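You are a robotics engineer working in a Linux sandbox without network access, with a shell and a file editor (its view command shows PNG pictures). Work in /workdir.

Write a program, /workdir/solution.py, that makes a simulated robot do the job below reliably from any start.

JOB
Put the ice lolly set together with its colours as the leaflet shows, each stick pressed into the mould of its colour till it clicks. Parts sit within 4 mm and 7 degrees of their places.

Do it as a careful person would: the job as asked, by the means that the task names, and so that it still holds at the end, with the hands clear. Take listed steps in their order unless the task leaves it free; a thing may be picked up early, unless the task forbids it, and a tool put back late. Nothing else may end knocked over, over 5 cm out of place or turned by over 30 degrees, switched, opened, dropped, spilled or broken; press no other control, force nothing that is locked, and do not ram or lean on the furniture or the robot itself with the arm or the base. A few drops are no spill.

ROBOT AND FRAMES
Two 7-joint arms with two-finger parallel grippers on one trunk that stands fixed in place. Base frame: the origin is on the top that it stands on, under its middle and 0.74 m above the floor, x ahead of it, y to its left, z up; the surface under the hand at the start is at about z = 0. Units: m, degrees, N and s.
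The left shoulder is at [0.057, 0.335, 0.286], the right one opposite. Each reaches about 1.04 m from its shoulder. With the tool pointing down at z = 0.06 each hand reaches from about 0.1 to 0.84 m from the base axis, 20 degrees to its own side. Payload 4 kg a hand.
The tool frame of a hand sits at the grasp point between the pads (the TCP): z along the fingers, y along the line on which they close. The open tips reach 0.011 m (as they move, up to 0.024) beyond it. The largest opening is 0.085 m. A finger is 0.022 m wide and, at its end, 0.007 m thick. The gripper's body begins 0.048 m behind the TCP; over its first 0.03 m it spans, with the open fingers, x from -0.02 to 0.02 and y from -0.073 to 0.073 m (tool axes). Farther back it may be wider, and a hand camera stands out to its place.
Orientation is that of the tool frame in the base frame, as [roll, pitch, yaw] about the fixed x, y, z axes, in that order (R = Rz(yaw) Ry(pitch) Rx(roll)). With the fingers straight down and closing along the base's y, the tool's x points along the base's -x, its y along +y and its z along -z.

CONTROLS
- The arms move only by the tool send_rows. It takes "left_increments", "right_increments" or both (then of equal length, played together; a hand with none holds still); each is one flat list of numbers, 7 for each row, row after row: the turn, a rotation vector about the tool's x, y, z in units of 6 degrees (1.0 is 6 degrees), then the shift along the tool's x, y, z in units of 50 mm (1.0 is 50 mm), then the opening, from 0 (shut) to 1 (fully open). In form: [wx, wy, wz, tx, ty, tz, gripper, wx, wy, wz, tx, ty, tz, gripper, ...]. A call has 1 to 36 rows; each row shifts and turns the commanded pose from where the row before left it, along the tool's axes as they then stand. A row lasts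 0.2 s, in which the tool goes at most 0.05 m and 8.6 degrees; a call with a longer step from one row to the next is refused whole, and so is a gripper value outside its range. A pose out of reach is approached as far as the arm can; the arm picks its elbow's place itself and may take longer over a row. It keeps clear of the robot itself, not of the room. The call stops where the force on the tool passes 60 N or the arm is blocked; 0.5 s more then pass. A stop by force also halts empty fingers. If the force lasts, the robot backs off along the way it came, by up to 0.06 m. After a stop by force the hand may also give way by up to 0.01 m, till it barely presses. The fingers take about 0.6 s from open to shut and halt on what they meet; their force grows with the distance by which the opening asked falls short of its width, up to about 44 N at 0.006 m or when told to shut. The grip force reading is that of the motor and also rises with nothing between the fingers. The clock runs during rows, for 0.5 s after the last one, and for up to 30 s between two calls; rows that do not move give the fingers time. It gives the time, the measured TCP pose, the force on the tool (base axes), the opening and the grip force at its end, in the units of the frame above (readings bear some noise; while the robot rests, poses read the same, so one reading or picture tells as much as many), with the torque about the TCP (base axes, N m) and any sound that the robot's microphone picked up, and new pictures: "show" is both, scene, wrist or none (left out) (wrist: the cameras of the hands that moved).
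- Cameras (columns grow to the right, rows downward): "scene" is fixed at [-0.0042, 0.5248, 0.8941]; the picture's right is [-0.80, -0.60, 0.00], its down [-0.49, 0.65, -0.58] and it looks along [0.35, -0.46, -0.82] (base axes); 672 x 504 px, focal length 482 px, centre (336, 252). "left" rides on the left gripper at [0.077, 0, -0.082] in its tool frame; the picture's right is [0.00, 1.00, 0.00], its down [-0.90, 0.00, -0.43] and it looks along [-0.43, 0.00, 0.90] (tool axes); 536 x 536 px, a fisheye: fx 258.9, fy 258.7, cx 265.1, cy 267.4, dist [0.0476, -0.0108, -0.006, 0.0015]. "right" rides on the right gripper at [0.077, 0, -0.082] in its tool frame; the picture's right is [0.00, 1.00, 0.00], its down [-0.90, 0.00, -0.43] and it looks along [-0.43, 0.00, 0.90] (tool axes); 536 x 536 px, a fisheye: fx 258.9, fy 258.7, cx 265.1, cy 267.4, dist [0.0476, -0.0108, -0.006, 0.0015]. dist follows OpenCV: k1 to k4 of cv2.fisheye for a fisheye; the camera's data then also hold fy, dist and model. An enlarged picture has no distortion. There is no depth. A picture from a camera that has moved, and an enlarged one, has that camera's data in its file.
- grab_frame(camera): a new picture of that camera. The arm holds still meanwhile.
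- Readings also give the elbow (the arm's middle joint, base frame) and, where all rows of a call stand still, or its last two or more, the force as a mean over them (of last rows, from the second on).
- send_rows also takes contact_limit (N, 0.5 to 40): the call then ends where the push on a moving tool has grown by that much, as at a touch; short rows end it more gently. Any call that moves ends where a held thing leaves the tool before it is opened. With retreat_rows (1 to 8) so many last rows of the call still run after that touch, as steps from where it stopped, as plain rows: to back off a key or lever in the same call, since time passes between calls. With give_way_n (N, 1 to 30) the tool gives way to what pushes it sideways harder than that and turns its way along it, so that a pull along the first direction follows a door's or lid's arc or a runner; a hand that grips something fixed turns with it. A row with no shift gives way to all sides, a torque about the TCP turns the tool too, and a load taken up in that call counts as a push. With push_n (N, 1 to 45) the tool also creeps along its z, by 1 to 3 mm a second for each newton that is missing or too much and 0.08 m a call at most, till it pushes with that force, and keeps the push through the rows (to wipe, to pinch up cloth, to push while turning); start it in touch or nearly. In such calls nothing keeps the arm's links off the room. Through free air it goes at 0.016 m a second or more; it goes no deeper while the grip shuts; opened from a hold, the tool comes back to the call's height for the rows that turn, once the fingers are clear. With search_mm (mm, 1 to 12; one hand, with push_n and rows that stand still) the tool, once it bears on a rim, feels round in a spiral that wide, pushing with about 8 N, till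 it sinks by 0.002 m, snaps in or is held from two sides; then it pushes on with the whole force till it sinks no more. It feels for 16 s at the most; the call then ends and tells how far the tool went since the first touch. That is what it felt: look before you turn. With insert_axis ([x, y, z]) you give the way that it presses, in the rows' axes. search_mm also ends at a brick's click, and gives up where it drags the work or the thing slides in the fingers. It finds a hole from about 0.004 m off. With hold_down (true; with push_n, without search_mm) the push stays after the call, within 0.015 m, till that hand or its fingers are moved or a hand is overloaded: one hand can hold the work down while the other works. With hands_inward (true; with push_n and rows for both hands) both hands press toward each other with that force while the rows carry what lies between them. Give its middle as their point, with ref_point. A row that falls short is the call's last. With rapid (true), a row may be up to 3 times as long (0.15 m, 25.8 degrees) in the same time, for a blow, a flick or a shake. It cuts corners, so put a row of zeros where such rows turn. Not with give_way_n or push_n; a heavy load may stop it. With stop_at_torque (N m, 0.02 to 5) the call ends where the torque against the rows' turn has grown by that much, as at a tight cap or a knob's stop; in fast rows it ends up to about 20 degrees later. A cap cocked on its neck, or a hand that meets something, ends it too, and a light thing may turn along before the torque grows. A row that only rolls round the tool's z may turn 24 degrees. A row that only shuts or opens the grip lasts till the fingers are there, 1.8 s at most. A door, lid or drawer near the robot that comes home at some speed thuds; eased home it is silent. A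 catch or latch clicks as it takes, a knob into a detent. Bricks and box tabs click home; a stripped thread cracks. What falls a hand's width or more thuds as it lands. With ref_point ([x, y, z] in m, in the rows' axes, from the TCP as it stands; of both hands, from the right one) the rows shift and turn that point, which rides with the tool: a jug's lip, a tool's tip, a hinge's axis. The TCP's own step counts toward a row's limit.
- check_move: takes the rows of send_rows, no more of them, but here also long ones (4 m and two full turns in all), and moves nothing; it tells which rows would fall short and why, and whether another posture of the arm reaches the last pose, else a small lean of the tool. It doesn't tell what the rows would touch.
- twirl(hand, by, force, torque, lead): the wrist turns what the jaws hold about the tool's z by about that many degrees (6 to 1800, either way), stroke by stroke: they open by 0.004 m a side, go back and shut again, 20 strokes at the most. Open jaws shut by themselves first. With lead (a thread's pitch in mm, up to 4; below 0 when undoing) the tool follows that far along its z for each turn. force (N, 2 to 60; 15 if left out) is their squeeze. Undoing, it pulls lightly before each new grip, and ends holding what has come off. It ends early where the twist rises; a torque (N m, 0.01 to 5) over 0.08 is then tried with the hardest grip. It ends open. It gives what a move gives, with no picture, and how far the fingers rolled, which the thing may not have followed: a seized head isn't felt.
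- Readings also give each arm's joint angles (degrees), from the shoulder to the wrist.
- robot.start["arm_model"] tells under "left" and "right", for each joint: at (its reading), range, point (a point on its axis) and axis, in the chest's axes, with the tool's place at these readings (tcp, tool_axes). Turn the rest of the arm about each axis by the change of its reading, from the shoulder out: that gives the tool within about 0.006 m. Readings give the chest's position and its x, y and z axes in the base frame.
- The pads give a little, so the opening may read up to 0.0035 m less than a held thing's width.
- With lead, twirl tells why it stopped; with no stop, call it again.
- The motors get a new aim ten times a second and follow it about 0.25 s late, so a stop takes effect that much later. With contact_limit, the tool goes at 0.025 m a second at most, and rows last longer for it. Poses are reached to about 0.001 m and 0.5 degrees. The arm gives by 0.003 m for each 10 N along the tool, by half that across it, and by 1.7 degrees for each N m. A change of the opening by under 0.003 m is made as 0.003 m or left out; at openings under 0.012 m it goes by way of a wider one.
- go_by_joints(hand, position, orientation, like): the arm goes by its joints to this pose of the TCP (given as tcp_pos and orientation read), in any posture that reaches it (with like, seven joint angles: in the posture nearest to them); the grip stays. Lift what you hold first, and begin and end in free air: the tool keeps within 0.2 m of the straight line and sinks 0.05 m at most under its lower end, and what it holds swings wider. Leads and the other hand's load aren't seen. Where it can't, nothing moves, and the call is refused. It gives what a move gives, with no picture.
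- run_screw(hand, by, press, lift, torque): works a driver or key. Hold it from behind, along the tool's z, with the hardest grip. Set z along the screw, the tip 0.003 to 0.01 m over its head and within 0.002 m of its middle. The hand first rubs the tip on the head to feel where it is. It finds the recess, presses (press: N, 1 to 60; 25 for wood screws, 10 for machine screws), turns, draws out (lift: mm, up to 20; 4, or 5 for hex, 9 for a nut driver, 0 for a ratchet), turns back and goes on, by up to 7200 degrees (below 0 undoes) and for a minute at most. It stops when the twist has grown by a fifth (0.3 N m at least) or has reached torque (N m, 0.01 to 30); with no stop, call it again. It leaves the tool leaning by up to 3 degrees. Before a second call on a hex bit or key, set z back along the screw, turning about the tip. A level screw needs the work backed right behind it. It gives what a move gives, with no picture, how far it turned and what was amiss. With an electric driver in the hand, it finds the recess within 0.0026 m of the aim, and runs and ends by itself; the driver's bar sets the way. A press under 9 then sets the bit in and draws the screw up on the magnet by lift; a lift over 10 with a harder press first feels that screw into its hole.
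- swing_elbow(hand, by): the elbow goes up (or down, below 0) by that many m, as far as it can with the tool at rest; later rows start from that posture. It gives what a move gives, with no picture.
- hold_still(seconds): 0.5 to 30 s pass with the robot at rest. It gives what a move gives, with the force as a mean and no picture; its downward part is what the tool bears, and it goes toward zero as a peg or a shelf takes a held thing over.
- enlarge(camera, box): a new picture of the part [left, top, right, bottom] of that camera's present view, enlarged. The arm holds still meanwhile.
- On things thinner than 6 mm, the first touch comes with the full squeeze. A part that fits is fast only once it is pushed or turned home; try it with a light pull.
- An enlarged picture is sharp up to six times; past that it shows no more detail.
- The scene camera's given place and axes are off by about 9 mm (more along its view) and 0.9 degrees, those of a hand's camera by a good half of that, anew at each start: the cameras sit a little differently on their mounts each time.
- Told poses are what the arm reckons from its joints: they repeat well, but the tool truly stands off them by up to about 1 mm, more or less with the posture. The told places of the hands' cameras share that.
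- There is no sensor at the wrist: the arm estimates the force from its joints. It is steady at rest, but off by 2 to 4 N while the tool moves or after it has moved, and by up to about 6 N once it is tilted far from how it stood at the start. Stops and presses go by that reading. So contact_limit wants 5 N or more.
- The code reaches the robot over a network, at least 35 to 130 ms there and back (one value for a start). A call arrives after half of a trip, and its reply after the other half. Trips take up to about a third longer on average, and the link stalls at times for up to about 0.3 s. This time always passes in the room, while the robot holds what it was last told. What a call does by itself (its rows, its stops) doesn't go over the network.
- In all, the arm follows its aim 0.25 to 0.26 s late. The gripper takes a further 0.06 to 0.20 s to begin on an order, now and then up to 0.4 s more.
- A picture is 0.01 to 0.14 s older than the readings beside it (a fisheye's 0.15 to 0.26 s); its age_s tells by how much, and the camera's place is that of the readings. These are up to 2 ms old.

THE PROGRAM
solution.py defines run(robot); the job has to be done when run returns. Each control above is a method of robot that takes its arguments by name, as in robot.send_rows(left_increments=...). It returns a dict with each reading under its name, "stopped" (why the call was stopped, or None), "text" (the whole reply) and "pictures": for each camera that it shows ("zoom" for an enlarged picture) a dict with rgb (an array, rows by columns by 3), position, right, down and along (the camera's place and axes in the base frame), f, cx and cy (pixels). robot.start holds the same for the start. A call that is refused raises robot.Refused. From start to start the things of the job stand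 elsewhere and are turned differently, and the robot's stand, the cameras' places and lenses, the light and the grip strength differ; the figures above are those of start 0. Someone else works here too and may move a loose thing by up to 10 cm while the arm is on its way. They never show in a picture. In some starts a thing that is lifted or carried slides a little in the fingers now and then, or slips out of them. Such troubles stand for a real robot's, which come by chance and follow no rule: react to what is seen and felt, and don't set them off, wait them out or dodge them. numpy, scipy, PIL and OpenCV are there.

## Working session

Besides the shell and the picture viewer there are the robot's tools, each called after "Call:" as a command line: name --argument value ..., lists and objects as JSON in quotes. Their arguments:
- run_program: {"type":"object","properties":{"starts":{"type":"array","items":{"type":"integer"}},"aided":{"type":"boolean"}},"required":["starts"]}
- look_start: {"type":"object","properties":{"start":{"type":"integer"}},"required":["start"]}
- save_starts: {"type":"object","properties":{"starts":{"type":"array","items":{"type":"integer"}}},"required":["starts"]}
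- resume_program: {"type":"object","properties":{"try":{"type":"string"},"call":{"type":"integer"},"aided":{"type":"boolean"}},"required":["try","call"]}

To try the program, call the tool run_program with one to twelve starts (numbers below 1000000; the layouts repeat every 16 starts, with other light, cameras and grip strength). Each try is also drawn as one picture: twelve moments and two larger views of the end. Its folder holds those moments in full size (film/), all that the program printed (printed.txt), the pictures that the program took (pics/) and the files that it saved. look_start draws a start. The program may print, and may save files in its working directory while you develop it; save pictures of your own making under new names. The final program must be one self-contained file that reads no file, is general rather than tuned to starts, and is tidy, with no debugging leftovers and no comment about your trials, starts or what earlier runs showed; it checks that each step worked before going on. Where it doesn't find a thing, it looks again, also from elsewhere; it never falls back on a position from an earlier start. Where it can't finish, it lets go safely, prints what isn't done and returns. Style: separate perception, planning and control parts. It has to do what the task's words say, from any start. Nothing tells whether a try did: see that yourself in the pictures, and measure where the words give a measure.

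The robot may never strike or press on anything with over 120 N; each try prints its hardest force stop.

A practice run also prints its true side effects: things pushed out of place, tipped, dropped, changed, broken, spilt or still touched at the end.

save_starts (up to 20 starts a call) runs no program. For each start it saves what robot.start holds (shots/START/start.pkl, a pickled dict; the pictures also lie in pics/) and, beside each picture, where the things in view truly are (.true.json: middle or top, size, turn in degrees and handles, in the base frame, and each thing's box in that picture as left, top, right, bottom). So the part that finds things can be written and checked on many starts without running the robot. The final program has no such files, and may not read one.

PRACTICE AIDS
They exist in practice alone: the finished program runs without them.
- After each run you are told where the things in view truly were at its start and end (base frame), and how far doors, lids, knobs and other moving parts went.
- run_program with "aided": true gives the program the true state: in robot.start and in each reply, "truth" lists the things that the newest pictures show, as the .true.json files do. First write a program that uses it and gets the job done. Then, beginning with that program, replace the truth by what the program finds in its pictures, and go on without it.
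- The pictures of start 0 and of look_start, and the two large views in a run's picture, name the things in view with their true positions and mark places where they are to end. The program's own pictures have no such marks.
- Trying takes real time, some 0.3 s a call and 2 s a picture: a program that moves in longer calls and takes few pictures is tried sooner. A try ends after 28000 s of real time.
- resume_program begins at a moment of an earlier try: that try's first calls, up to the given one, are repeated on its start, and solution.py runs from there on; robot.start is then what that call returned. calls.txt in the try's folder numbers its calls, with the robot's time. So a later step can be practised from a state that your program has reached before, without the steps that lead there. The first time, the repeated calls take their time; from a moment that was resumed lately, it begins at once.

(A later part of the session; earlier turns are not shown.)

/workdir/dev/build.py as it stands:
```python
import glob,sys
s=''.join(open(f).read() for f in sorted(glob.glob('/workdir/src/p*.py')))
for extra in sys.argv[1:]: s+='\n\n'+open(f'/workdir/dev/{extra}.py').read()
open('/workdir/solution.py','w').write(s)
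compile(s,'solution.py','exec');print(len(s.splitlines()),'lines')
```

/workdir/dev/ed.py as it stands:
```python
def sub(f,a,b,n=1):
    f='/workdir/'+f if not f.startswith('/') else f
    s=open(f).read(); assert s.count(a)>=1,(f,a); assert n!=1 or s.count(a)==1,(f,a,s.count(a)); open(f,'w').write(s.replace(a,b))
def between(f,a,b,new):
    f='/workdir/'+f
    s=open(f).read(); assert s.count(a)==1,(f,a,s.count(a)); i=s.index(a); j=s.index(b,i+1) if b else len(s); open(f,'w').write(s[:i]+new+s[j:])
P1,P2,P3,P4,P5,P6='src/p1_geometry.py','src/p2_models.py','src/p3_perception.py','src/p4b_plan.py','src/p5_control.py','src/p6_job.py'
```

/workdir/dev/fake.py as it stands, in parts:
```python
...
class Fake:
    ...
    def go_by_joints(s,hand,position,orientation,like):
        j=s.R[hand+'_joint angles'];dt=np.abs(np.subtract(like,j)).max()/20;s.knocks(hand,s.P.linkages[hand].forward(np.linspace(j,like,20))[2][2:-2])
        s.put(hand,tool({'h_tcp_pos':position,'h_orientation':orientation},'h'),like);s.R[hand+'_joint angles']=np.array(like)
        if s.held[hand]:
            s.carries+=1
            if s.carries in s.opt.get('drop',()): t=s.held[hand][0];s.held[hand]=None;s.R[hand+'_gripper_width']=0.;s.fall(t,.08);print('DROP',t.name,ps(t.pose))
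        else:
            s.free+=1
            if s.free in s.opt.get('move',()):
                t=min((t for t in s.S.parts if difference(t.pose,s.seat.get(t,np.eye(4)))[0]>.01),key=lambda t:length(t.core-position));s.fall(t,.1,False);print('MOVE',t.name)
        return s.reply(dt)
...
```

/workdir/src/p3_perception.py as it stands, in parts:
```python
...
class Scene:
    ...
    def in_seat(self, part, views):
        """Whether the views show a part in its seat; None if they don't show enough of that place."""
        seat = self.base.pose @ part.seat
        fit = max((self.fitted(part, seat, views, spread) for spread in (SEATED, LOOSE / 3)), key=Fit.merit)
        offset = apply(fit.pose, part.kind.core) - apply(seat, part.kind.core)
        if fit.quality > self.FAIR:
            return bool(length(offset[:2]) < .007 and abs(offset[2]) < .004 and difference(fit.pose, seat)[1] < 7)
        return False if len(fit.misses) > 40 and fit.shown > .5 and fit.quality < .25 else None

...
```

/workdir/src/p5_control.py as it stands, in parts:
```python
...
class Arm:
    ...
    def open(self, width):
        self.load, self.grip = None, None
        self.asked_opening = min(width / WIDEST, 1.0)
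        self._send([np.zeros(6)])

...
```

```bash
cd /workdir; sed -n '64,137p' /tmp/fake6/log.txt | cut -c1-150 | grep -v "send\|insert (" | head -60
```

```text
  143 PLAN #101 rack ('0.2', None, None, 'right p0 lean0 pen0') 0.0s
  144 PRINT Looking everything over: the rack slipped out of the right hand.
  144  look_at [398.5 -54.9   5. ]
  156    refit base v43 q0.23 f0.38 n711 (399.2 -54.6 0.1|0.0 -0.0 -89.0) shift [ 0.7  0.3  0.1 -0.  -0.  -0.  -0.1] 
  156 LOCATE base
  156    best base v43 q0.41 f0.55 n766 (255.3 -55.1 -0.1|0.0 -0.0 178.9) shift [ 0.9 -0.3 -0.1 -0.   0.   2.6 -0. ] 0.7s
  156  look_at [255.3 -55.1   4.9]
  161    best base v45 q0.64 f0.75 n1401 (255.3 -55.2 -0.2|0.0 0.0 178.9) shift [ 0.8 -0.3 -0.2 -0.  -0.   2.6 -0. ] 0.5s
  161    seated first end v45 q0.24 f0.21 n205 (368.2 -57.4 5.7|0.1 0.2 -0.7) shift [ 1.  -0.1  0.7  0.1  0.2  0.4  0.3] 
  161    seated first end v45 q0.23 f0.18 n210 (367.8 -57.4 6.8|0.5 0.7 -0.6) shift [ 0.9 -0.4  1.8  0.6  0.7  0.5  0.1] 
  161    seated second end v45 q0.05 f0.03 n127 (142.3 -54.2 4.9|0.1 0.0 -0.7) shift [-1.  -1.3 -0.1  0.1  0.   0.4 -0.2] 
  161    seated second end v45 q0.21 f0.24 n153 (155.0 -53.5 2.9|1.5 1.5 -0.8) shift [12.5 -1.3 -2.1  1.5  1.5  0.3 -0.1] 
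  161 LOCATE rack
  161  look_at [600. -60.   0.]
  168    best rack v47 q0.97 f1.00 n767 (620.5 -88.2 -0.2|0.0 0.0 14.7) shift [-2.  -0.9 -0.2  0.   0.   2.3 -0. ] 
  168 LOCATE first end
  168    seated first end v47 q0.12 f0.00 n69 (366.9 -57.1 5.0|0.0 -0.0 -1.1) shift [-0.4  0.3 -0.   0.  -0.   0.1 -0. ] 
  168    seated first end v47 q0.10 f0.03 n68 (360.1 -56.8 6.0|0.1 -0.1 -2.0) shift [-7.2  0.6  1.   0.  -0.1 -0.9  0. ] 
  168    best first end v47 q0.83 f0.96 n109 (397.6 56.8 5.9|-0.2 -0.0 91.0) shift [-26.2  17.  -50.   -0.   -0.2   5.4  -0. ] 1.5s
  168 LOCATE second end
  168    seated second end v47 q0.05 f0.41 n6 (143.3 -53.2 5.0|0.0 -0.0 -1.1) shift [ 0.  -0.3 -0.   0.  -0.   0.  -0. ] 
  168    seated second end v47 q0.05 f0.41 n6 (144.5 -53.3 4.8|0.5 -0.0 -0.6) shift [ 1.1 -0.7 -0.2  0.5 -0.1  0.5 -0. ] 
  168    best second end v47 q0.26 f0.54 n14 (184.9 -57.5 -0.0|0.0 0.0 166.8) shift [25.6  7.4 -0.  -0.   0.  -0.5 -0. ] 0.9s
  168  look_at [184.9 -57.5  30. ]
  173    seated second end v49 q0.42 f0.22 n142 (143.1 -52.0 5.8|0.1 -0.0 -1.3) shift [-0.2  0.8  0.8  0.1 -0.  -0.2 -0.2] 
  173    seated second end v49 q0.53 f0.55 n157 (144.1 -48.0 10.0|-2.6 -0.4 -0.8) shift [ 0.6  6.3  5.  -2.6 -0.3  0.4 -0.8] 
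  173    best second end v49 q0.50 f0.53 n143 (143.8 -60.0 9.3|-0.1 -0.5 -1.2) shift [ -3.8  -5.5 -20.6  -0.   -0.5  -3.8  -0.7] 2.6s
  173 PLAN #122 second end ('1.8', 'left p0 lean0 pen0', None, 'left p0 lean0 pen0') 0.2s
  184    refit second end v51 q0.77 f0.78 n157 (144.9 -51.4 -10.7|1.3 -1.7 -1.2) shift [  0.4   7.9 -20.    1.3  -1.3  -0.   -0.8] 
  184 PRINT Trying again: the second end needs another grip.
  184 PLAN #128 second end None 0.1s
  184 PLAN #128 second end None 1.5s
  184 LOCATE second end
  184  look_at [140. -60.   0.]
  190    seated second end v53 q0.27 f0.13 n104 (146.4 -52.7 4.9|-0.2 0.2 -1.1) shift [ 3.2  0.3 -0.1 -0.2  0.2  0.  -0.1] 
  190    seated second end v53 q0.24 f0.14 n132 (144.4 -53.9 1.3|-1.5 1.7 -1.1) shift [ 2.  -0.2 -3.7 -1.4  1.7  0.1 -0.6] 
  190    best second end v53 q0.67 f0.78 n67 (348.8 -165.0 49.9|81.0 4.2 92.9) shift [ 12.7  -0.6 -20.4  -3.8  -9.2   1.3   0.1] 1.8s
  190  look_at [ 378.4 -163.2   54.6]
  194    seated second end v55 q0.38 f0.28 n153 (145.7 -54.0 5.8|0.0 0.9 -1.1) shift [ 2.9 -1.1  0.8  0.   0.9  0.  -0.4] 
  194    seated second end v55 q0.26 f0.15 n110 (143.2 -53.7 3.9|-1.7 4.2 -1.3) shift [ 2.1  0.  -1.2 -1.6  4.2 -0.1 -0.1] 
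  194 PLAN #137 first end ('0.9', 'left p0 lean0 pen0', None, 'left p0 lean0 pen0') 0.1s
  196    refit first end v57 q0.91 f1.00 n204 (397.5 56.8 5.1|-0.4 0.1 91.0) shift [-0.2  0.  -0.9 -0.1 -0.2  0.  -0. ] 
  198    refit first end v59 q0.95 f0.99 n431 (397.5 56.8 5.2|-0.5 0.1 91.0) shift [-0.  -0.   0.1 -0.  -0.  -0.  -0. ] 
  204 PLAN #148 first end ('0.6', None, None, 'left p0 lean0 pen0') 0.1s
  209    held first end v61 q0.90 f0.98 n206 (367.4 -57.2 125.1|-0.1 0.0 178.9) shift [-0.  -0.2 -0.1  0.  -0.1  0.  -0. ] 0.8s
  209    refit base v61 q0.93 f1.00 n267 (255.5 -54.6 -0.1|-0.0 0.0 -1.1) shift [ 0.2  0.5 -0.1 -0.   0.   0.1 -0.2] 
  214    held first end v63 q0.89 f0.97 n207 (367.4 -56.7 28.9|0.0 -0.0 178.9) shift [-0.1 -0.   0.1 -0.   0.  -0.   0. ] 0.7s
  214    refit base v63 q0.93 f1.00 n262 (255.5 -54.4 -0.1|-0.0 0.0 -1.1) shift [ 0.   0.2 -0.1 -0.   0.  -0.  -0.2] 
  218   inserted True [-0.  0. -4.]
  220    refit base v65 q0.95 f1.00 n358 (255.5 -54.5 -0.2|-0.0 0.1 -1.1) shift [-0.  -0.1 -0.2 -0.   0.1 -0.  -0.2] 
  220    seated first end v65 q0.89 f0.97 n189 (367.4 -58.6 2.1|-1.1 0.1 -1.1) shift [-0.  -1.3 -2.9 -1.1  0.2  0.  -0.5] 
  220    seated first end v65 q0.89 f0.97 n186 (367.2 -57.2 0.4|-0.1 0.4 -1.1) shift [-0.1 -0.4 -4.6 -0.1  0.4  0.  -0.1] 
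  220 PLAN #161 rack ('1.0', 'right p0 lean0 pen0', None, 'right p0 lean0 pen0') 0.0s
  228    refit rack v66 q0.96 f1.00 n467 (620.4 -88.4 -0.3|0.0 0.0 14.7) shift [-0.1 -0.2 -0.3  0.   0.   0.  -0. ] 
  230    refit rack v67 q0.98 f1.00 n988 (620.4 -88.4 -0.3|0.0 0.0 14.7) shift [-0.  -0.  -0.3  0.   0.  -0.   0. ] 
  236 PLAN #172 rack ('0.4', None, None, 'right p0 lean0 pen0') 0.0s
  239    held rack v69 q0.97 f0.98 n797 (259.4 145.0 170.8|-0.0 0.0 -1.1) shift [ 0.1  0.4 -0.1 -0.  -0.   0.  -0. ] 3.8s
  239    refit base v69 q0.90 f1.00 n187 (255.4 -55.2 -0.0|0.0 -0.0 -1.1) shift [-0.1 -0.7 -0.   0.  -0.  -0.  -0.1] 
  241    held rack v70 q0.96 f0.99 n518 (255.5 -54.8 170.7|-0.0 -0.0 -1.1) shift [-0.1 -0.1  0.2  0.   0.1  0.   0. ] 1.7s
  245    held rack v71 q0.96 f0.99 n518 (255.4 -55.2 75.7|0.0 -0.0 -1.1) shift [-0.  0.  0.  0.  0.  0.  0.] 1.7s
```

```bash
cd /workdir; cat > /tmp/e4.py <<'E'
exec(open('/workdir/dev/ed.py').read())
sub(P3,"        if fit.quality > self.FAIR:\n            return bool(","        if fit.quality > self.GOOD:\n            return bool(")
sub('/workdir/dev/fake.py',"t=min((t for t in s.S.parts if difference","t=min((t for t in s.S.parts[1:] if difference")
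E
python /tmp/e4.py; python dev/build.py dbg
```

```text
2084 lines
```

Call:
run_program --starts '[0,1,2,3,7,8,9,10,11,14]'

```text
start 0: the program ran to its end; ended at 1131 s after 754 calls; force stops 0; side effects: none; picture: runs/018_start0/film.png
truly, at the start (base frame, m): lolly stand base middle [0.321, 0.125, 0.008], turned -105.0 degrees; stand end middle [0.471, 0.056, 0.028], turned -3.0 degrees; stand end middle [0.471, 0.185, 0.028], turned 16.0 degrees; mould rack middle [0.32, -0.218, 0.014], turned -92.0 degrees; red lolly mould middle [0.274, 0.368, 0.04], turned -70.0 degrees; orange lolly mould middle [0.383, 0.509, 0.04], turned 22.0 degrees; yellow lolly mould middle [0.289, 0.492, 0.04], turned -119.0 degrees; green lolly mould middle [0.537, 0.265, 0.04], turned -167.0 degrees; blue lolly mould middle [0.467, 0.476, 0.04], turned -29.0 degrees; purple lolly mould middle [0.402, 0.385, 0.04], turned -117.0 degrees; red lolly stick middle [0.585, 0.101, 0.018], turned -147.0 degrees; orange lolly stick middle [0.205, -0.151, 0.018], turned -54.0 degrees; yellow lolly stick middle [0.443, -0.35, 0.018], turned -126.0 degrees; green lolly stick middle [0.504, -0.05, 0.018], turned -124.0 degrees; blue lolly stick middle [0.594, -0.303, 0.018], turned -159.0 degrees; purple lolly stick middle [0.591, -0.151, 0.018], turned 67.0 degrees
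truly, at the end (base frame, m): lolly stand base middle [0.321, 0.126, 0.008], turned -105.0 degrees; stand end middle [0.292, 0.018, 0.033], turned 75.0 degrees; stand end middle [0.35, 0.235, 0.033], turned 75.0 degrees; mould rack middle [0.322, 0.127, 0.065], turned -105.0 degrees; red lolly mould middle [0.371, 0.183, 0.045], turned -105.0 degrees; orange lolly mould middle [0.354, 0.119, 0.045], turned -105.0 degrees; yellow lolly mould middle [0.337, 0.054, 0.045], turned 75.0 degrees; green lolly mould middle [0.307, 0.2, 0.045], turned -105.0 degrees; blue lolly mould middle [0.291, 0.135, 0.045], turned -105.0 degrees; purple lolly mould middle [0.272, 0.071, 0.045], turned -105.0 degrees; red lolly stick middle [0.371, 0.183, 0.075], turned 75.0 degrees; orange lolly stick middle [0.354, 0.119, 0.075], turned 75.0 degrees; yellow lolly stick middle [0.337, 0.054, 0.075], turned 75.0 degrees; green lolly stick middle [0.307, 0.2, 0.075], turned -105.0 degrees; blue lolly stick middle [0.291, 0.135, 0.075], turned 75.0 degrees; purple lolly stick middle [0.272, 0.071, 0.075], turned 75.0 degrees
Trying again: the rack is not where it was.
Trying again: the orange stick is not where it was.
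Trying again: the rack is not where it was.
The set is put together.

start 1: the program ran to its end; ended at 1174 s after 742 calls; force stops 0; side effects: none; picture: runs/018_start1/film.png
truly, at the start (base frame, m): lolly stand base middle [0.36, 0.243, 0.008], turned -4.0 degrees; stand end middle [0.315, 0.374, 0.028], turned -58.0 degrees; stand end middle [0.497, 0.096, 0.028], turned 53.0 degrees; mould rack middle [0.154, -0.061, 0.014], turned -84.0 degrees; red lolly mould middle [0.577, 0.553, 0.04], turned -163.0 degrees; orange lolly mould middle [0.455, 0.522, 0.04], turned 113.0 degrees; yellow lolly mould middle [0.194, 0.472, 0.04], turned 112.0 degrees; green lolly mould middle [0.325, 0.505, 0.04], turned -53.0 degrees; blue lolly mould middle [0.54, 0.342, 0.04], turned 5.0 degrees; purple lolly mould middle [0.354, 0.566, 0.04], turned 12.0 degrees; red lolly stick middle [0.326, 0.101, 0.018], turned 61.0 degrees; orange lolly stick middle [0.278, -0.205, 0.018], turned -176.0 degrees; yellow lolly stick middle [0.463, 0.029, 0.018], turned 114.0 degrees; green lolly stick middle [0.305, 0.003, 0.018], turned -179.0 degrees; blue lolly stick middle [0.585, -0.16, 0.018], turned 102.0 degrees; purple lolly stick middle [0.358, -0.14, 0.018], turned 174.0 degrees
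truly, at the end (base frame, m): lolly stand base middle [0.36, 0.243, 0.008], turned -4.0 degrees; stand end middle [0.249, 0.253, 0.033], turned -4.0 degrees; stand end middle [0.473, 0.235, 0.033], turned -4.0 degrees; mould rack middle [0.362, 0.245, 0.065], turned -5.0 degrees; red lolly mould middle [0.426, 0.205, 0.045], turned 175.0 degrees; orange lolly mould middle [0.358, 0.211, 0.045], turned -5.0 degrees; yellow lolly mould middle [0.293, 0.216, 0.045], turned -5.0 degrees; green lolly mould middle [0.431, 0.273, 0.045], turned 175.0 degrees; blue lolly mould middle [0.365, 0.278, 0.045], turned -5.0 degrees; purple lolly mould middle [0.299, 0.283, 0.045], turned -4.0 degrees; red lolly stick middle [0.426, 0.205, 0.075], turned 175.0 degrees; orange lolly stick middle [0.358, 0.211, 0.075], turned 174.0 degrees; yellow lolly stick middle [0.293, 0.216, 0.075], turned 173.0 degrees; green lolly stick middle [0.431, 0.273, 0.075], turned 176.0 degrees; blue lolly stick middle [0.365, 0.278, 0.075], turned 176.0 degrees; purple lolly stick middle [0.299, 0.283, 0.075], turned 175.0 degrees
Trying again: the rack is not where it was.
The set is put together.

start 2: the program ran to its end; ended at 1176 s after 759 calls; force stops 0; side effects: none; picture: runs/018_start2/film.png
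truly, at the start (base frame, m): lolly stand base middle [0.311, 0.02, 0.008], turned -90.0 degrees; stand end middle [0.339, 0.327, 0.028], turned 132.0 degrees; stand end middle [0.537, 0.043, 0.028], turned 52.0 degrees; mould rack middle [0.254, -0.257, 0.014], turned 18.0 degrees; red lolly mould middle [0.156, 0.092, 0.04], turned 117.0 degrees; orange lolly mould middle [0.424, 0.367, 0.04], turned -5.0 degrees; yellow lolly mould middle [0.462, 0.091, 0.04], turned 99.0 degrees; green lolly mould middle [0.556, 0.15, 0.04], turned 142.0 degrees; blue lolly mould middle [0.59, -0.068, 0.04], turned -89.0 degrees; purple lolly mould middle [0.453, 0.313, 0.04], turned 81.0 degrees; red lolly stick middle [0.571, -0.278, 0.018], turned 130.0 degrees; orange lolly stick middle [0.593, -0.385, 0.018], turned -41.0 degrees; yellow lolly stick middle [0.58, -0.163, 0.018], turned -166.0 degrees; green lolly stick middle [0.437, -0.06, 0.018], turned -139.0 degrees; blue lolly stick middle [0.394, -0.407, 0.018], turned 124.0 degrees; purple lolly stick middle [0.441, -0.255, 0.052], turned -90.0 degrees
truly, at the end (base frame, m): lolly stand base middle [0.31, 0.021, 0.008], turned -89.0 degrees; stand end middle [0.308, 0.133, 0.033], turned 91.0 degrees; stand end middle [0.31, -0.092, 0.033], turned 91.0 degrees; mould rack middle [0.31, 0.021, 0.065], turned 90.0 degrees; red lolly mould middle [0.341, 0.087, 0.045], turned 90.0 degrees; orange lolly mould middle [0.342, 0.021, 0.045], turned -90.0 degrees; yellow lolly mould middle [0.344, -0.046, 0.045], turned 90.0 degrees; green lolly mould middle [0.276, 0.087, 0.045], turned 91.0 degrees; blue lolly mould middle [0.277, 0.02, 0.045], turned -90.0 degrees; purple lolly mould middle [0.277, -0.044, 0.045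], turned 90.0 degrees; red lolly stick middle [0.341, 0.087, 0.075], turned 91.0 degrees; orange lolly stick middle [0.342, 0.021, 0.075], turned 91.0 degrees; yellow lolly stick middle [0.344, -0.046, 0.075], turned 91.0 degrees; green lolly stick middle [0.276, 0.087, 0.075], turned -89.0 degrees; blue lolly stick middle [0.277, 0.02, 0.075], turned 90.0 degrees; purple lolly stick middle [0.277, -0.044, 0.075], turned -90.0 degrees
Looking everything over: the rack slipped out of the left hand.
Looking everything over: the blue stick slipped out of the left hand.
The set is put together.

start 3: the program ran to its end; ended at 1043 s after 710 calls; force stops 0; side effects: none; picture: runs/018_start3/film.png
truly, at the start (base frame, m): lolly stand base middle [0.319, 0.091, 0.008], turned -85.0 degrees; stand end middle [0.468, 0.206, 0.028], turned 122.0 degrees; stand end middle [0.47, 0.092, 0.028], turned 148.0 degrees; mould rack middle [0.266, -0.225, 0.014], turned 72.0 degrees; red lolly mould middle [0.249, 0.349, 0.04], turned -112.0 degrees; orange lolly mould middle [0.461, 0.354, 0.04], turned 180.0 degrees; yellow lolly mould middle [0.473, -0.006, 0.04], turned -30.0 degrees; green lolly mould middle [0.528, 0.394, 0.04], turned 22.0 degrees; blue lolly mould middle [0.367, 0.305, 0.04], turned -3.0 degrees; purple lolly mould middle [0.399, 0.42, 0.04], turned 45.0 degrees; red lolly stick middle [0.418, -0.374, 0.018], turned -166.0 degrees; orange lolly stick middle [0.57, -0.085, 0.018], turned 174.0 degrees; yellow lolly stick middle [0.701, -0.214, 0.018], turned -90.0 degrees; green lolly stick middle [0.571, -0.227, 0.018], turned -20.0 degrees; blue lolly stick middle [0.531, -0.34, 0.018], turned 78.0 degrees; purple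 lolly stick middle [0.573, 0.151, 0.018], turned -151.0 degrees
truly, at the end (base frame, m): lolly stand base middle [0.319, 0.092, 0.008], turned -85.0 degrees; stand end middle [0.308, 0.203, 0.033], turned 95.0 degrees; stand end middle [0.329, -0.02, 0.033], turned 96.0 degrees; mould rack middle [0.319, 0.092, 0.065], turned 95.0 degrees; red lolly mould middle [0.345, 0.161, 0.045], turned -85.0 degrees; orange lolly mould middle [0.351, 0.094, 0.045], turned 95.0 degrees; yellow lolly mould middle [0.357, 0.028, 0.045], turned -85.0 degrees; green lolly mould middle [0.279, 0.154, 0.045], turned -84.0 degrees; blue lolly mould middle [0.287, 0.088, 0.045], turned -85.0 degrees; purple lolly mould middle [0.292, 0.024, 0.045], turned -84.0 degrees; red lolly stick middle [0.345, 0.161, 0.075], turned 96.0 degrees; orange lolly stick middle [0.351, 0.094, 0.075], turned 95.0 degrees; yellow lolly stick middle [0.357, 0.028, 0.075], turned 96.0 degrees; green lolly stick middle [0.279, 0.154, 0.075], turned 95.0 degrees; blue lolly stick middle [0.287, 0.088, 0.075], turned -84.0 degrees; purple lolly stick middle [0.292, 0.024, 0.075], turned -85.0 degrees
The set is put together.

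start 7: the program ran to its end; ended at 1701 s after 927 calls; force stops 0; side effects: none; picture: runs/018_start7/film.png
truly, at the start (base frame, m): lolly stand base middle [0.252, 0.237, 0.008], turned -1.0 degrees; stand end middle [0.456, 0.27, 0.028], turned -29.0 degrees; stand end middle [0.304, 0.069, 0.028], turned 19.0 degrees; mould rack middle [0.197, -0.149, 0.014], turned -98.0 degrees; red lolly mould middle [0.319, 0.497, 0.04], turned 6.0 degrees; orange lolly mould middle [0.578, 0.376, 0.04], turned -6.0 degrees; yellow lolly mould middle [0.497, 0.373, 0.04], turned 155.0 degrees; green lolly mould middle [0.547, 0.557, 0.04], turned 115.0 degrees; blue lolly mould middle [0.282, 0.373, 0.04], turned -66.0 degrees; purple lolly mould middle [0.38, 0.395, 0.04], turned 97.0 degrees; red lolly stick middle [0.335, -0.21, 0.018], turned -92.0 degrees; orange lolly stick middle [0.551, 0.068, 0.018], turned 30.0 degrees; yellow lolly stick middle [0.385, -0.065, 0.018], turned -26.0 degrees; green lolly stick middle [0.594, -0.206, 0.018], turned -124.0 degrees; blue lolly stick middle [0.574, 0.186, 0.018], turned 172.0 degrees; purple lolly stick middle [0.403, 0.068, 0.018], turned -99.0 degrees
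truly, at the end (base frame, m): lolly stand base middle [0.252, 0.238, 0.008], turned -1.0 degrees; stand end middle [0.363, 0.236, 0.033], turned -1.0 degrees; stand end middle [0.14, 0.24, 0.033], turned 179.0 degrees; mould rack middle [0.252, 0.239, 0.065], turned -1.0 degrees; red lolly mould middle [0.316, 0.203, 0.045], turned -1.0 degrees; orange lolly mould middle [0.25, 0.206, 0.045], turned 179.0 degrees; green lolly mould middle [0.319, 0.269, 0.045], turned -1.0 degrees; blue lolly mould middle [0.252, 0.271, 0.045], turned -1.0 degrees; purple lolly mould middle [0.187, 0.274, 0.045], turned -1.0 degrees; red lolly stick middle [0.316, 0.204, 0.075], turned 179.0 degrees; orange lolly stick middle [0.251, 0.206, 0.076], turned 179.0 degrees; green lolly stick middle [0.319, 0.269, 0.075], turned 179.0 degrees; blue lolly stick middle [0.252, 0.271, 0.075], turned 179.0 degrees; purple lolly stick middle [0.187, 0.274, 0.075], turned 0.0 degrees
Trying again: the purple mould did not go home.
Trying again: the yellow stick needs another grip.
Trying again: the yellow stick needs another grip.
Trying again: the right arm does not get where it should.
Looking everything over: the orange mould is nowhere to be seen.
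The set is put together.

start 8: the program ran to its end; ended at 74 s after 23 calls; force stops 0; side effects: none; picture: runs/018_start8/film.png
truly, at the start (base frame, m): lolly stand base middle [0.278, -0.23, 0.008], turned -176.0 degrees; stand end middle [0.345, -0.058, 0.028], turned 4.0 degrees; stand end middle [0.336, -0.366, 0.028], turned 154.0 degrees; mould rack middle [0.238, -0.574, 0.014], turned -8.0 degrees; red lolly mould middle [0.521, -0.025, 0.04], turned -167.0 degrees; orange lolly mould middle [0.265, -0.062, 0.04], turned -149.0 degrees; yellow lolly mould middle [0.58, 0.118, 0.04], turned 61.0 degrees; green lolly mould middle [0.455, 0.137, 0.04], turned -25.0 degrees; blue lolly mould middle [0.497, -0.097, 0.04], turned 106.0 degrees; purple lolly mould middle [0.334, 0.081, 0.04], turned -6.0 degrees; red lolly stick middle [0.551, -0.673, 0.016], turned 48.0 degrees; orange lolly stick middle [0.651, -0.578, 0.018], turned -168.0 degrees; yellow lolly stick middle [0.587, -0.319, 0.018], turned -41.0 degrees; green lolly stick middle [0.491, -0.231, 0.018], turned 18.0 degrees; blue lolly stick middle [0.578, -0.456, 0.018], turned -103.0 degrees; purple lolly stick middle [0.472, -0.356, 0.018], turned -92.0 degrees
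truly, at the end (base frame, m): lolly stand base middle [0.278, -0.23, 0.008], turned -176.0 degrees; stand end middle [0.345, -0.058, 0.028], turned 4.0 degrees; stand end middle [0.336, -0.366, 0.028], turned 154.0 degrees; mould rack middle [0.238, -0.574, 0.014], turned -8.0 degrees; red lolly mould middle [0.521, -0.025, 0.04], turned -167.0 degrees; orange lolly mould middle [0.265, -0.062, 0.04], turned -149.0 degrees; yellow lolly mould middle [0.58, 0.118, 0.04], turned 61.0 degrees; green lolly mould middle [0.455, 0.137, 0.04], turned -25.0 degrees; blue lolly mould middle [0.497, -0.097, 0.04], turned 106.0 degrees; purple lolly mould middle [0.334, 0.081, 0.04], turned -6.0 degrees; red lolly stick middle [0.551, -0.673, 0.016], turned 48.0 degrees; orange lolly stick middle [0.651, -0.578, 0.018], turned -168.0 degrees; yellow lolly stick middle [0.587, -0.319, 0.018], turned -41.0 degrees; green lolly stick middle [0.491, -0.231, 0.018], turned 18.0 degrees; blue lolly stick middle [0.578, -0.456, 0.018], turned -103.0 degrees; purple lolly stick middle [0.472, -0.356, 0.018], turned -92.0 degrees
tion.py", line 1615, in look_at
    self.body.go_alone(arm, stop)
    ~~~~~~~~~~~~~~~~~~^^^^^^^^^^^
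  File "solution.py", line 1540, in go_alone
    self.park(self.arms[OTHER[arm.hand]])
    ~~~~~~~~~^^^^^^^^^^^^^^^^^^^^^^^^^^^^
  File "solution.py", line 1537, in park
    self.go(arm, self.planner.parking[arm.hand])
    ~~~~~~~^^^^^^^^^^^^^^^^^^^^^^^^^^^^^^^^^^^^^
  File "solution.py", line 1532, in go
    if difference(arm.pose, stop.pose)[0] > .002 or np.abs(arm.joints - stop.joints).max() > 10:
                            ^^^^^^^^^
AttributeError: 'NoneType' object has no attribute 'pose'

start 9: the program ran to its end; ended at 1159 s after 735 calls; force stops 0; side effects: none; picture: runs/018_start9/film.png
truly, at the start (base frame, m): lolly stand base middle [0.274, 0.106, 0.008], turned -95.0 degrees; stand end middle [0.414, 0.082, 0.028], turned 10.0 degrees; stand end middle [0.477, 0.026, 0.028], turned 148.0 degrees; mould rack middle [0.27, -0.168, 0.014], turned -92.0 degrees; red lolly mould middle [0.424, 0.222, 0.04], turned 91.0 degrees; orange lolly mould middle [0.325, 0.452, 0.04], turned -114.0 degrees; yellow lolly mould middle [0.347, 0.281, 0.04], turned 150.0 degrees; green lolly mould middle [0.304, 0.348, 0.04], turned -30.0 degrees; blue lolly mould middle [0.236, 0.342, 0.04], turned -42.0 degrees; purple lolly mould middle [0.45, 0.551, 0.04], turned -162.0 degrees; red lolly stick middle [0.516, -0.112, 0.018], turned -139.0 degrees; orange lolly stick middle [0.509, -0.3, 0.018], turned 112.0 degrees; yellow lolly stick middle [0.516, 0.228, 0.018], turned 75.0 degrees; green lolly stick middle [0.543, -0.213, 0.018], turned 179.0 degrees; blue lolly stick middle [0.12, -0.08, 0.018], turned 94.0 degrees; purple lolly stick middle [0.392, -0.313, 0.018], turned -81.0 degrees
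truly, at the end (base frame, m): lolly stand base middle [0.274, 0.106, 0.008], turned -95.0 degrees; stand end middle [0.283, 0.218, 0.033], turned 85.0 degrees; stand end middle [0.264, -0.006, 0.033], turned 85.0 degrees; mould rack middle [0.274, 0.106, 0.065], turned -95.0 degrees; red lolly mould middle [0.312, 0.168, 0.045], turned 85.0 degrees; orange lolly mould middle [0.307, 0.102, 0.045], turned -95.0 degrees; yellow lolly mould middle [0.3, 0.038, 0.045], turned 85.0 degrees; green lolly mould middle [0.247, 0.174, 0.045], turned -95.0 degrees; blue lolly mould middle [0.242, 0.11, 0.045], turned -95.0 degrees; purple lolly mould middle [0.235, 0.044, 0.045], turned 85.0 degrees; red lolly stick middle [0.312, 0.168, 0.075], turned 85.0 degrees; orange lolly stick middle [0.307, 0.102, 0.075], turned 85.0 degrees; yellow lolly stick middle [0.3, 0.038, 0.075], turned 84.0 degrees; green lolly stick middle [0.247, 0.174, 0.075], turned 85.0 degrees; blue lolly stick middle [0.242, 0.11, 0.075], turned 85.0 degrees; purple lolly stick middle [0.235, 0.044, 0.075], turned 85.0 degrees
Looking everything over: the purple stick slipped out of the left hand.
The set is put together.

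start 10: the program ran to its end; ended at 1452 s after 911 calls; force stops 0; side effects: none; picture: runs/018_start10/film.png
truly, at the start (base frame, m): lolly stand base middle [0.228, 0.18, 0.008], turned -98.0 degrees; stand end middle [0.459, 0.366, 0.028], turned 145.0 degrees; stand end middle [0.343, 0.084, 0.028], turned 7.0 degrees; mould rack middle [0.195, -0.133, 0.014], turned 120.0 degrees; red lolly mould middle [0.365, 0.527, 0.04], turned 68.0 degrees; orange lolly mould middle [0.476, 0.543, 0.04], turned 175.0 degrees; yellow lolly mould middle [0.358, 0.243, 0.04], turned 102.0 degrees; green lolly mould middle [0.523, 0.462, 0.04], turned -19.0 degrees; blue lolly mould middle [0.565, 0.275, 0.04], turned 71.0 degrees; purple lolly mould middle [0.482, 0.218, 0.04], turned 104.0 degrees; red lolly stick middle [0.562, -0.073, 0.018], turned 159.0 degrees; orange lolly stick middle [0.405, -0.23, 0.018], turned -117.0 degrees; yellow lolly stick middle [0.508, -0.242, 0.018], turned 130.0 degrees; green lolly stick middle [0.425, 0.048, 0.018], turned 7.0 degrees; blue lolly stick middle [0.545, 0.067, 0.018], turned 74.0 degrees; purple lolly stick middle [0.663, -0.157, 0.018], turned 95.0 degrees
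truly, at the end (base frame, m): lolly stand base middle [0.229, 0.18, 0.008], turned -98.0 degrees; stand end middle [0.246, 0.291, 0.033], turned 82.0 degrees; stand end middle [0.213, 0.069, 0.033], turned 82.0 degrees; mould rack middle [0.23, 0.181, 0.065], turned 82.0 degrees; red lolly mould middle [0.273, 0.241, 0.045], turned 82.0 degrees; orange lolly mould middle [0.263, 0.175, 0.045], turned 82.0 degrees; yellow lolly mould middle [0.252, 0.11, 0.045], turned 82.0 degrees; green lolly mould middle [0.208, 0.251, 0.045], turned -98.0 degrees; blue lolly mould middle [0.199, 0.187, 0.045], turned 82.0 degrees; purple lolly mould middle [0.188, 0.12, 0.045], turned 82.0 degrees; red lolly stick middle [0.273, 0.241, 0.075], turned 81.0 degrees; orange lolly stick middle [0.263, 0.175, 0.075], turned 81.0 degrees; yellow lolly stick middle [0.252, 0.11, 0.075], turned 81.0 degrees; green lolly stick middle [0.208, 0.251, 0.075], turned 83.0 degrees; blue lolly stick middle [0.199, 0.186, 0.075], turned -98.0 degrees; purple lolly stick middle [0.188, 0.12, 0.075], turned 81.0 degrees
Looking everything over: the first end slipped out of the right hand.
Trying again: the yellow stick does not sit in its place.
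Looking everything over: the blue stick slipped out of the right hand.
Trying again: the blue stick needs another grip.
Trying again: the blue stick needs another grip.
Looking everything over: the blue stick slipped out of the left hand.
The set is put together.

start 11: the program ran to its end; ended at 1246 s after 822 calls; force stops 0; side effects: none; picture: runs/018_start11/film.png
truly, at the start (base frame, m): lolly stand base middle [0.22, 0.025, 0.008], turned 3.0 degrees; stand end middle [0.342, 0.362, 0.028], turned 65.0 degrees; stand end middle [0.404, 0.146, 0.028], turned 175.0 degrees; mould rack middle [0.178, -0.189, 0.014], turned -4.0 degrees; red lolly mould middle [0.513, 0.305, 0.04], turned -67.0 degrees; orange lolly mould middle [0.463, 0.411, 0.04], turned -88.0 degrees; yellow lolly mould middle [0.166, 0.133, 0.04], turned 23.0 degrees; green lolly mould middle [0.372, 0.237, 0.04], turned 54.0 degrees; blue lolly mould middle [0.456, 0.297, 0.04], turned -90.0 degrees; purple lolly mould middle [0.482, 0.224, 0.04], turned -58.0 degrees; red lolly stick middle [0.45, -0.082, 0.018], turned 118.0 degrees; orange lolly stick middle [0.579, -0.292, 0.018], turned -42.0 degrees; yellow lolly stick middle [0.528, -0.068, 0.018], turned -6.0 degrees; green lolly stick middle [0.388, -0.067, 0.018], turned 79.0 degrees; blue lolly stick middle [0.524, -0.256, 0.018], turned -172.0 degrees; purple lolly stick middle [0.51, -0.143, 0.018], turned -128.0 degrees
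truly, at the end (base frame, m): lolly stand base middle [0.22, 0.024, 0.008], turned 3.0 degrees; stand end middle [0.109, 0.017, 0.033], turned -177.0 degrees; stand end middle [0.332, 0.03, 0.033], turned -177.0 degrees; mould rack middle [0.22, 0.023, 0.065], turned 3.0 degrees; red lolly mould middle [0.287, -0.007, 0.045], turned -177.0 degrees; orange lolly mould middle [0.222, -0.011, 0.045], turned -177.0 degrees; yellow lolly mould middle [0.155, -0.014, 0.045], turned 3.0 degrees; green lolly mould middle [0.284, 0.06, 0.045], turned 3.0 degrees; blue lolly mould middle [0.218, 0.056, 0.045], turned -176.0 degrees; purple lolly mould middle [0.151, 0.053, 0.045], turned -177.0 degrees; red lolly stick middle [0.287, -0.007, 0.075], turned 3.0 degrees; orange lolly stick middle [0.222, -0.011, 0.075], turned 4.0 degrees; yellow lolly stick middle [0.155, -0.014, 0.075], turned 4.0 degrees; green lolly stick middle [0.284, 0.06, 0.075], turned -177.0 degrees; blue lolly stick middle [0.218, 0.056, 0.075], turned -177.0 degrees; purple lolly stick middle [0.151, 0.053, 0.075], turned -177.0 degrees
Looking everything over: the blue stick slipped out of the left hand.
The set is put together.

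start 14: the program ran to its end; ended at 1125 s after 759 calls; force stops 0; side effects: none; picture: runs/018_start14/film.png
truly, at the start (base frame, m): lolly stand base middle [0.25, 0.122, 0.008], turned -8.0 degrees; stand end middle [0.284, 0.309, 0.028], turned -99.0 degrees; stand end middle [0.472, 0.181, 0.028], turned 147.0 degrees; mould rack middle [0.227, -0.253, 0.014], turned 79.0 degrees; red lolly mould middle [0.493, 0.31, 0.04], turned 47.0 degrees; orange lolly mould middle [0.199, 0.337, 0.04], turned -66.0 degrees; yellow lolly mould middle [0.383, 0.269, 0.04], turned 135.0 degrees; green lolly mould middle [0.298, 0.391, 0.04], turned 20.0 degrees; blue lolly mould middle [0.558, 0.188, 0.04], turned -93.0 degrees; purple lolly mould middle [0.538, 0.413, 0.04], turned -125.0 degrees; red lolly stick middle [0.573, -0.191, 0.018], turned 35.0 degrees; orange lolly stick middle [0.562, -0.123, 0.018], turned 14.0 degrees; yellow lolly stick middle [0.37, -0.059, 0.018], turned 105.0 degrees; green lolly stick middle [0.463, -0.355, 0.018], turned 116.0 degrees; blue lolly stick middle [0.556, -0.303, 0.018], turned 1.0 degrees; purple lolly stick middle [0.469, 0.058, 0.018], turned 137.0 degrees
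truly, at the end (base frame, m): lolly stand base middle [0.249, 0.123, 0.008], turned -8.0 degrees; stand end middle [0.138, 0.138, 0.033], turned -8.0 degrees; stand end middle [0.361, 0.108, 0.033], turned 172.0 degrees; mould rack middle [0.249, 0.124, 0.065], turned 173.0 degrees; red lolly mould middle [0.311, 0.083, 0.045], turned -8.0 degrees; orange lolly mould middle [0.245, 0.091, 0.045], turned -8.0 degrees; yellow lolly mould middle [0.179, 0.1, 0.045], turned 172.0 degrees; green lolly mould middle [0.32, 0.148, 0.045], turned -7.0 degrees; blue lolly mould middle [0.254, 0.155, 0.045], turned 172.0 degrees; purple lolly mould middle [0.188, 0.165, 0.045], turned 172.0 degrees; red lolly stick middle [0.311, 0.083, 0.075], turned 172.0 degrees; orange lolly stick middle [0.245, 0.091, 0.075], turned 172.0 degrees; yellow lolly stick middle [0.179, 0.1, 0.075], turned 172.0 degrees; green lolly stick middle [0.32, 0.148, 0.075], turned 173.0 degrees; blue lolly stick middle [0.254, 0.155, 0.075], turned 173.0 degrees; purple lolly stick middle [0.188, 0.165, 0.075], turned -8.0 degrees
Trying again: the red stick needs another grip.
Trying again: the green stick is not where it was.
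Looking everything over: the purple stick slipped out of the left hand.
The set is put together.
```

```bash
cd /workdir; ls runs/018_start7 | grep -v "^v[0-9]"; grep -l "truly" runs/018_start7/* 2>/dev/null; cut -c1-150 runs/018_start8/log.txt | head -30; echo; grep -n "PRINT\|PLAN.*\(yellow\|orange\) stick\|LOCATE" runs/018_start7/log.txt | cut -c1-150
```

```text
calls.txt
film
film.png
log.txt
pics
printed.txt
solution.py
views.pkl
runs/018_start7/solution.py
   74    best leaflet v12 q0.26 f0.16 n909 (645.9 -125.9 1.0|0.0 0.0 -88.9) shift [ 9.6  2.4  0.   0.  -0.   7.7  0.1] 2.1s
   74   calibrated [array([ 4.1,  0.3, -4.7,  0.1,  0.2, -0.1]), array([ 1.9, -5.2, 14.1,  0.1,  0.1, -0.3])]
   74    best draining block v12 q0.73 f0.52 n1236 (470.8 -504.3 -1.6|-0.0 0.0 90.2) shift [-1.2 -8.3 -1.6 -0.  -0.  -0.2 -0.2] 1.2s
   74   calibrated [array([  3.9,   3.1, -12.4,  -0.1,   0.1,   0.2]), array([ 3.9, -2.7,  9. ,  0.3, -0. , -0.1])]
   74    best rack v12 q0.96 f0.97 n1053 (239.5 -572.9 0.9|-0.1 0.0 172.5) shift [ 1.5 -2.9  0.9  0.  -0.  -0.9 -0.4] 0.7s
   74   calibrated [array([  3.4,   3.1, -11.9,   0.1,   0.2,   0.2]), array([ 3.2, -4. ,  9.9,  0.2,  0.1,  0. ])]
   74    best base v12 q0.79 f0.75 n1810 (280.2 -228.9 0.8|-0.0 -0.1 3.5) shift [ 0.2 -4.9  0.8 -0.  -0.1 -0.4 -0.4] 0.7s
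   74   calibrated [array([  2.5,   2.2, -12.3,  -0.2,   0.2,   0.2]), array([ 3.7, -4.8,  9.8,  0.1,  0. , -0.1])]
   74    best leaflet v12 q0.26 f0.27 n653 (805.4 -185.7 1.0|-0.0 -0.0 9.0) shift [ 2.4  9.8  0.  -0.  -0.   5.7  0. ] 2.2s
   74   calibrated [array([  2.4,   2.1, -12.5,  -0.2,   0.1,   0.2]), array([ 3.7, -4.9,  9.9,  0.1,  0. , -0. ])]
   74    best red mould v12 q0.46 f0.52 n340 (525.3 -26.1 80.1|180.0 -0.0 12.5) shift [ -2.6   5.8   0.1  -0.   -0.  -22.4  -0.5] 2.5s
   74    best orange mould v12 q0.30 f0.37 n232 (680.6 -610.5 9.0|87.0 0.0 -146.2) shift [  7.3 -12.7   0.    0.   -0.   -4.5   0. ] 5.7s
   74    best yellow mould v12 q0.27 f0.46 n264 (558.1 -349.4 19.0|0.0 87.0 53.4) shift [ 1.8 10.7  0.  -0.   0.   9.8  0. ] 4.8s
   74    best green mould v12 q0.29 f0.42 n448 (502.4 -268.1 19.0|0.0 87.0 98.9) shift [ 5.1  3.1  0.  -0.   0.  -5.8 -0.1] 4.0s
   74    best blue mould v12 q0.83 f0.84 n627 (498.3 -96.9 -0.4|-0.0 -0.0 104.7) shift [-1.7 -0.9 -0.4  0.  -0.  13.1 -0.2] 1.3s
   74    best purple mould v12 q0.24 f0.33 n329 (506.2 -387.6 9.0|87.0 0.0 -125.5) shift [ 5.4 -0.8  0.  -0.  -0.  -9.9 -0.1] 3.8s
   74    best red stick v12 q0.16 f0.13 n410 (511.6 -31.5 29.7|-0.0 71.0 12.2) shift [ 2.7  2.9  0.  -0.   0.   8.1  0.2] 5.4s
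   74    best orange stick v12 q0.86 f0.96 n166 (649.8 -568.1 15.6|106.0 0.0 -168.1) shift [-0.6 -0.8  0.1 -0.  -0.   2.4 -0.2] 5.6s
   74    best yellow stick v12 q0.87 f0.92 n270 (580.8 -326.2 15.5|106.0 -0.0 -40.9) shift [ 1.2 -2.9 -0.1  0.  -0.   4.7 -0.2] 5.8s
   74    best green stick v12 q0.84 f0.85 n345 (494.5 -239.3 15.2|106.0 -0.0 18.7) shift [-1.8 -2.3 -0.4 -0.  -0.  -1.5 -0.3] 2.2s
   74    best blue stick v12 q0.79 f0.84 n200 (569.4 -453.4 15.5|106.0 0.0 -102.8) shift [-1.9  1.2 -0.1  0.   0.  -0.8 -0.3] 4.4s
   74    best purple stick v12 q0.73 f0.82 n350 (462.8 -355.4 15.3|106.0 -0.0 -92.6) shift [-0.7 -2.9 -0.2 -0.  -0.   1.4 -0.5] 5.5s
   74    best first end v12 q0.81 f0.81 n330 (337.3 -365.5 -0.4|0.0 0.0 153.9) shift [ 1.3  2.5 -0.4 -0.  -0.  -3.2 -0.2] 3.2s
   74    best second end v12 q0.45 f0.42 n443 (348.7 -88.6 -0.2|-0.0 -0.0 4.9) shift [ -3.3  -8.6  -0.2  -0.   -0.  -25.5  -0.1] 5.6s
   74 LOCATE red mould
   74    best red mould v12 q0.47 f0.54 n332 (525.5 -26.2 80.1|180.0 -0.0 12.9) shift [ -2.5   5.8   0.1  -0.   -0.  -22.   -0.6] 2.7s
   74  look_at [525.5 -26.2  20.1]
   74 Traceback (most recent call last):
  File "solution.py", line 2080, in run
    _run(_Robot(robot))

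177:  638 PRINT Trying again: the purple mould did not go home.
189:  655 PLAN #410 orange stick ('4.3', 'left p2 lean1 pen0', 'right p0 lean68 pen0', 'right p0 lean0 pen0') 0.9s
193:  673 PLAN #423 orange stick ('4.0', None, 'right p0 lean67 pen0', 'right p0 lean0 pen0') 0.4s
199:  701 PLAN #443 orange stick ('0.8', None, None, 'right p0 lean1 pen0') 0.1s
233:  834 PLAN #525 yellow stick ('11.9', 'left p6 lean47 pen6', 'right p0 lean30 pen0', 'right p0 lean0 pen0') 1.2s
236:  859 PRINT Trying again: the yellow stick needs another grip.
237:  859 PLAN #539 yellow stick ('11.9', 'left p2 lean38 pen8', 'right p0 lean53 pen0', 'right p0 lean0 pen0') 1.1s
239:  870 PRINT Trying again: the yellow stick needs another grip.
240:  870 PLAN #544 yellow stick ('14.5', 'left p2 lean51 pen8', 'right p1 lean31 pen1', 'right p1 lean0 pen1') 1.3s
244:  895 PLAN #559 yellow stick ('4.1', None, 'right p1 lean47 pen1', 'right p1 lean0 pen1') 0.4s
250:  927 PLAN #580 yellow stick ('0.6', None, None, 'right p1 lean11 pen0') 0.1s
257:  952 PRINT Trying again: the right arm does not get where it should.
259:  964 LOCATE yellow stick
262:  976 PLAN #604 yellow stick ('1.1', 'right p0 lean1 pen0', None, 'right p0 lean0 pen0') 0.4s
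266:  993 PLAN #618 yellow stick ('0.8', None, None, 'right p0 lean0 pen0') 0.1s
382: 1292 LOCATE orange mould
436: 1574 PRINT Looking everything over: the orange mould is nowhere to be seen.
465: 1592 LOCATE orange mould
489: 1701 PRINT The set is put together.
```

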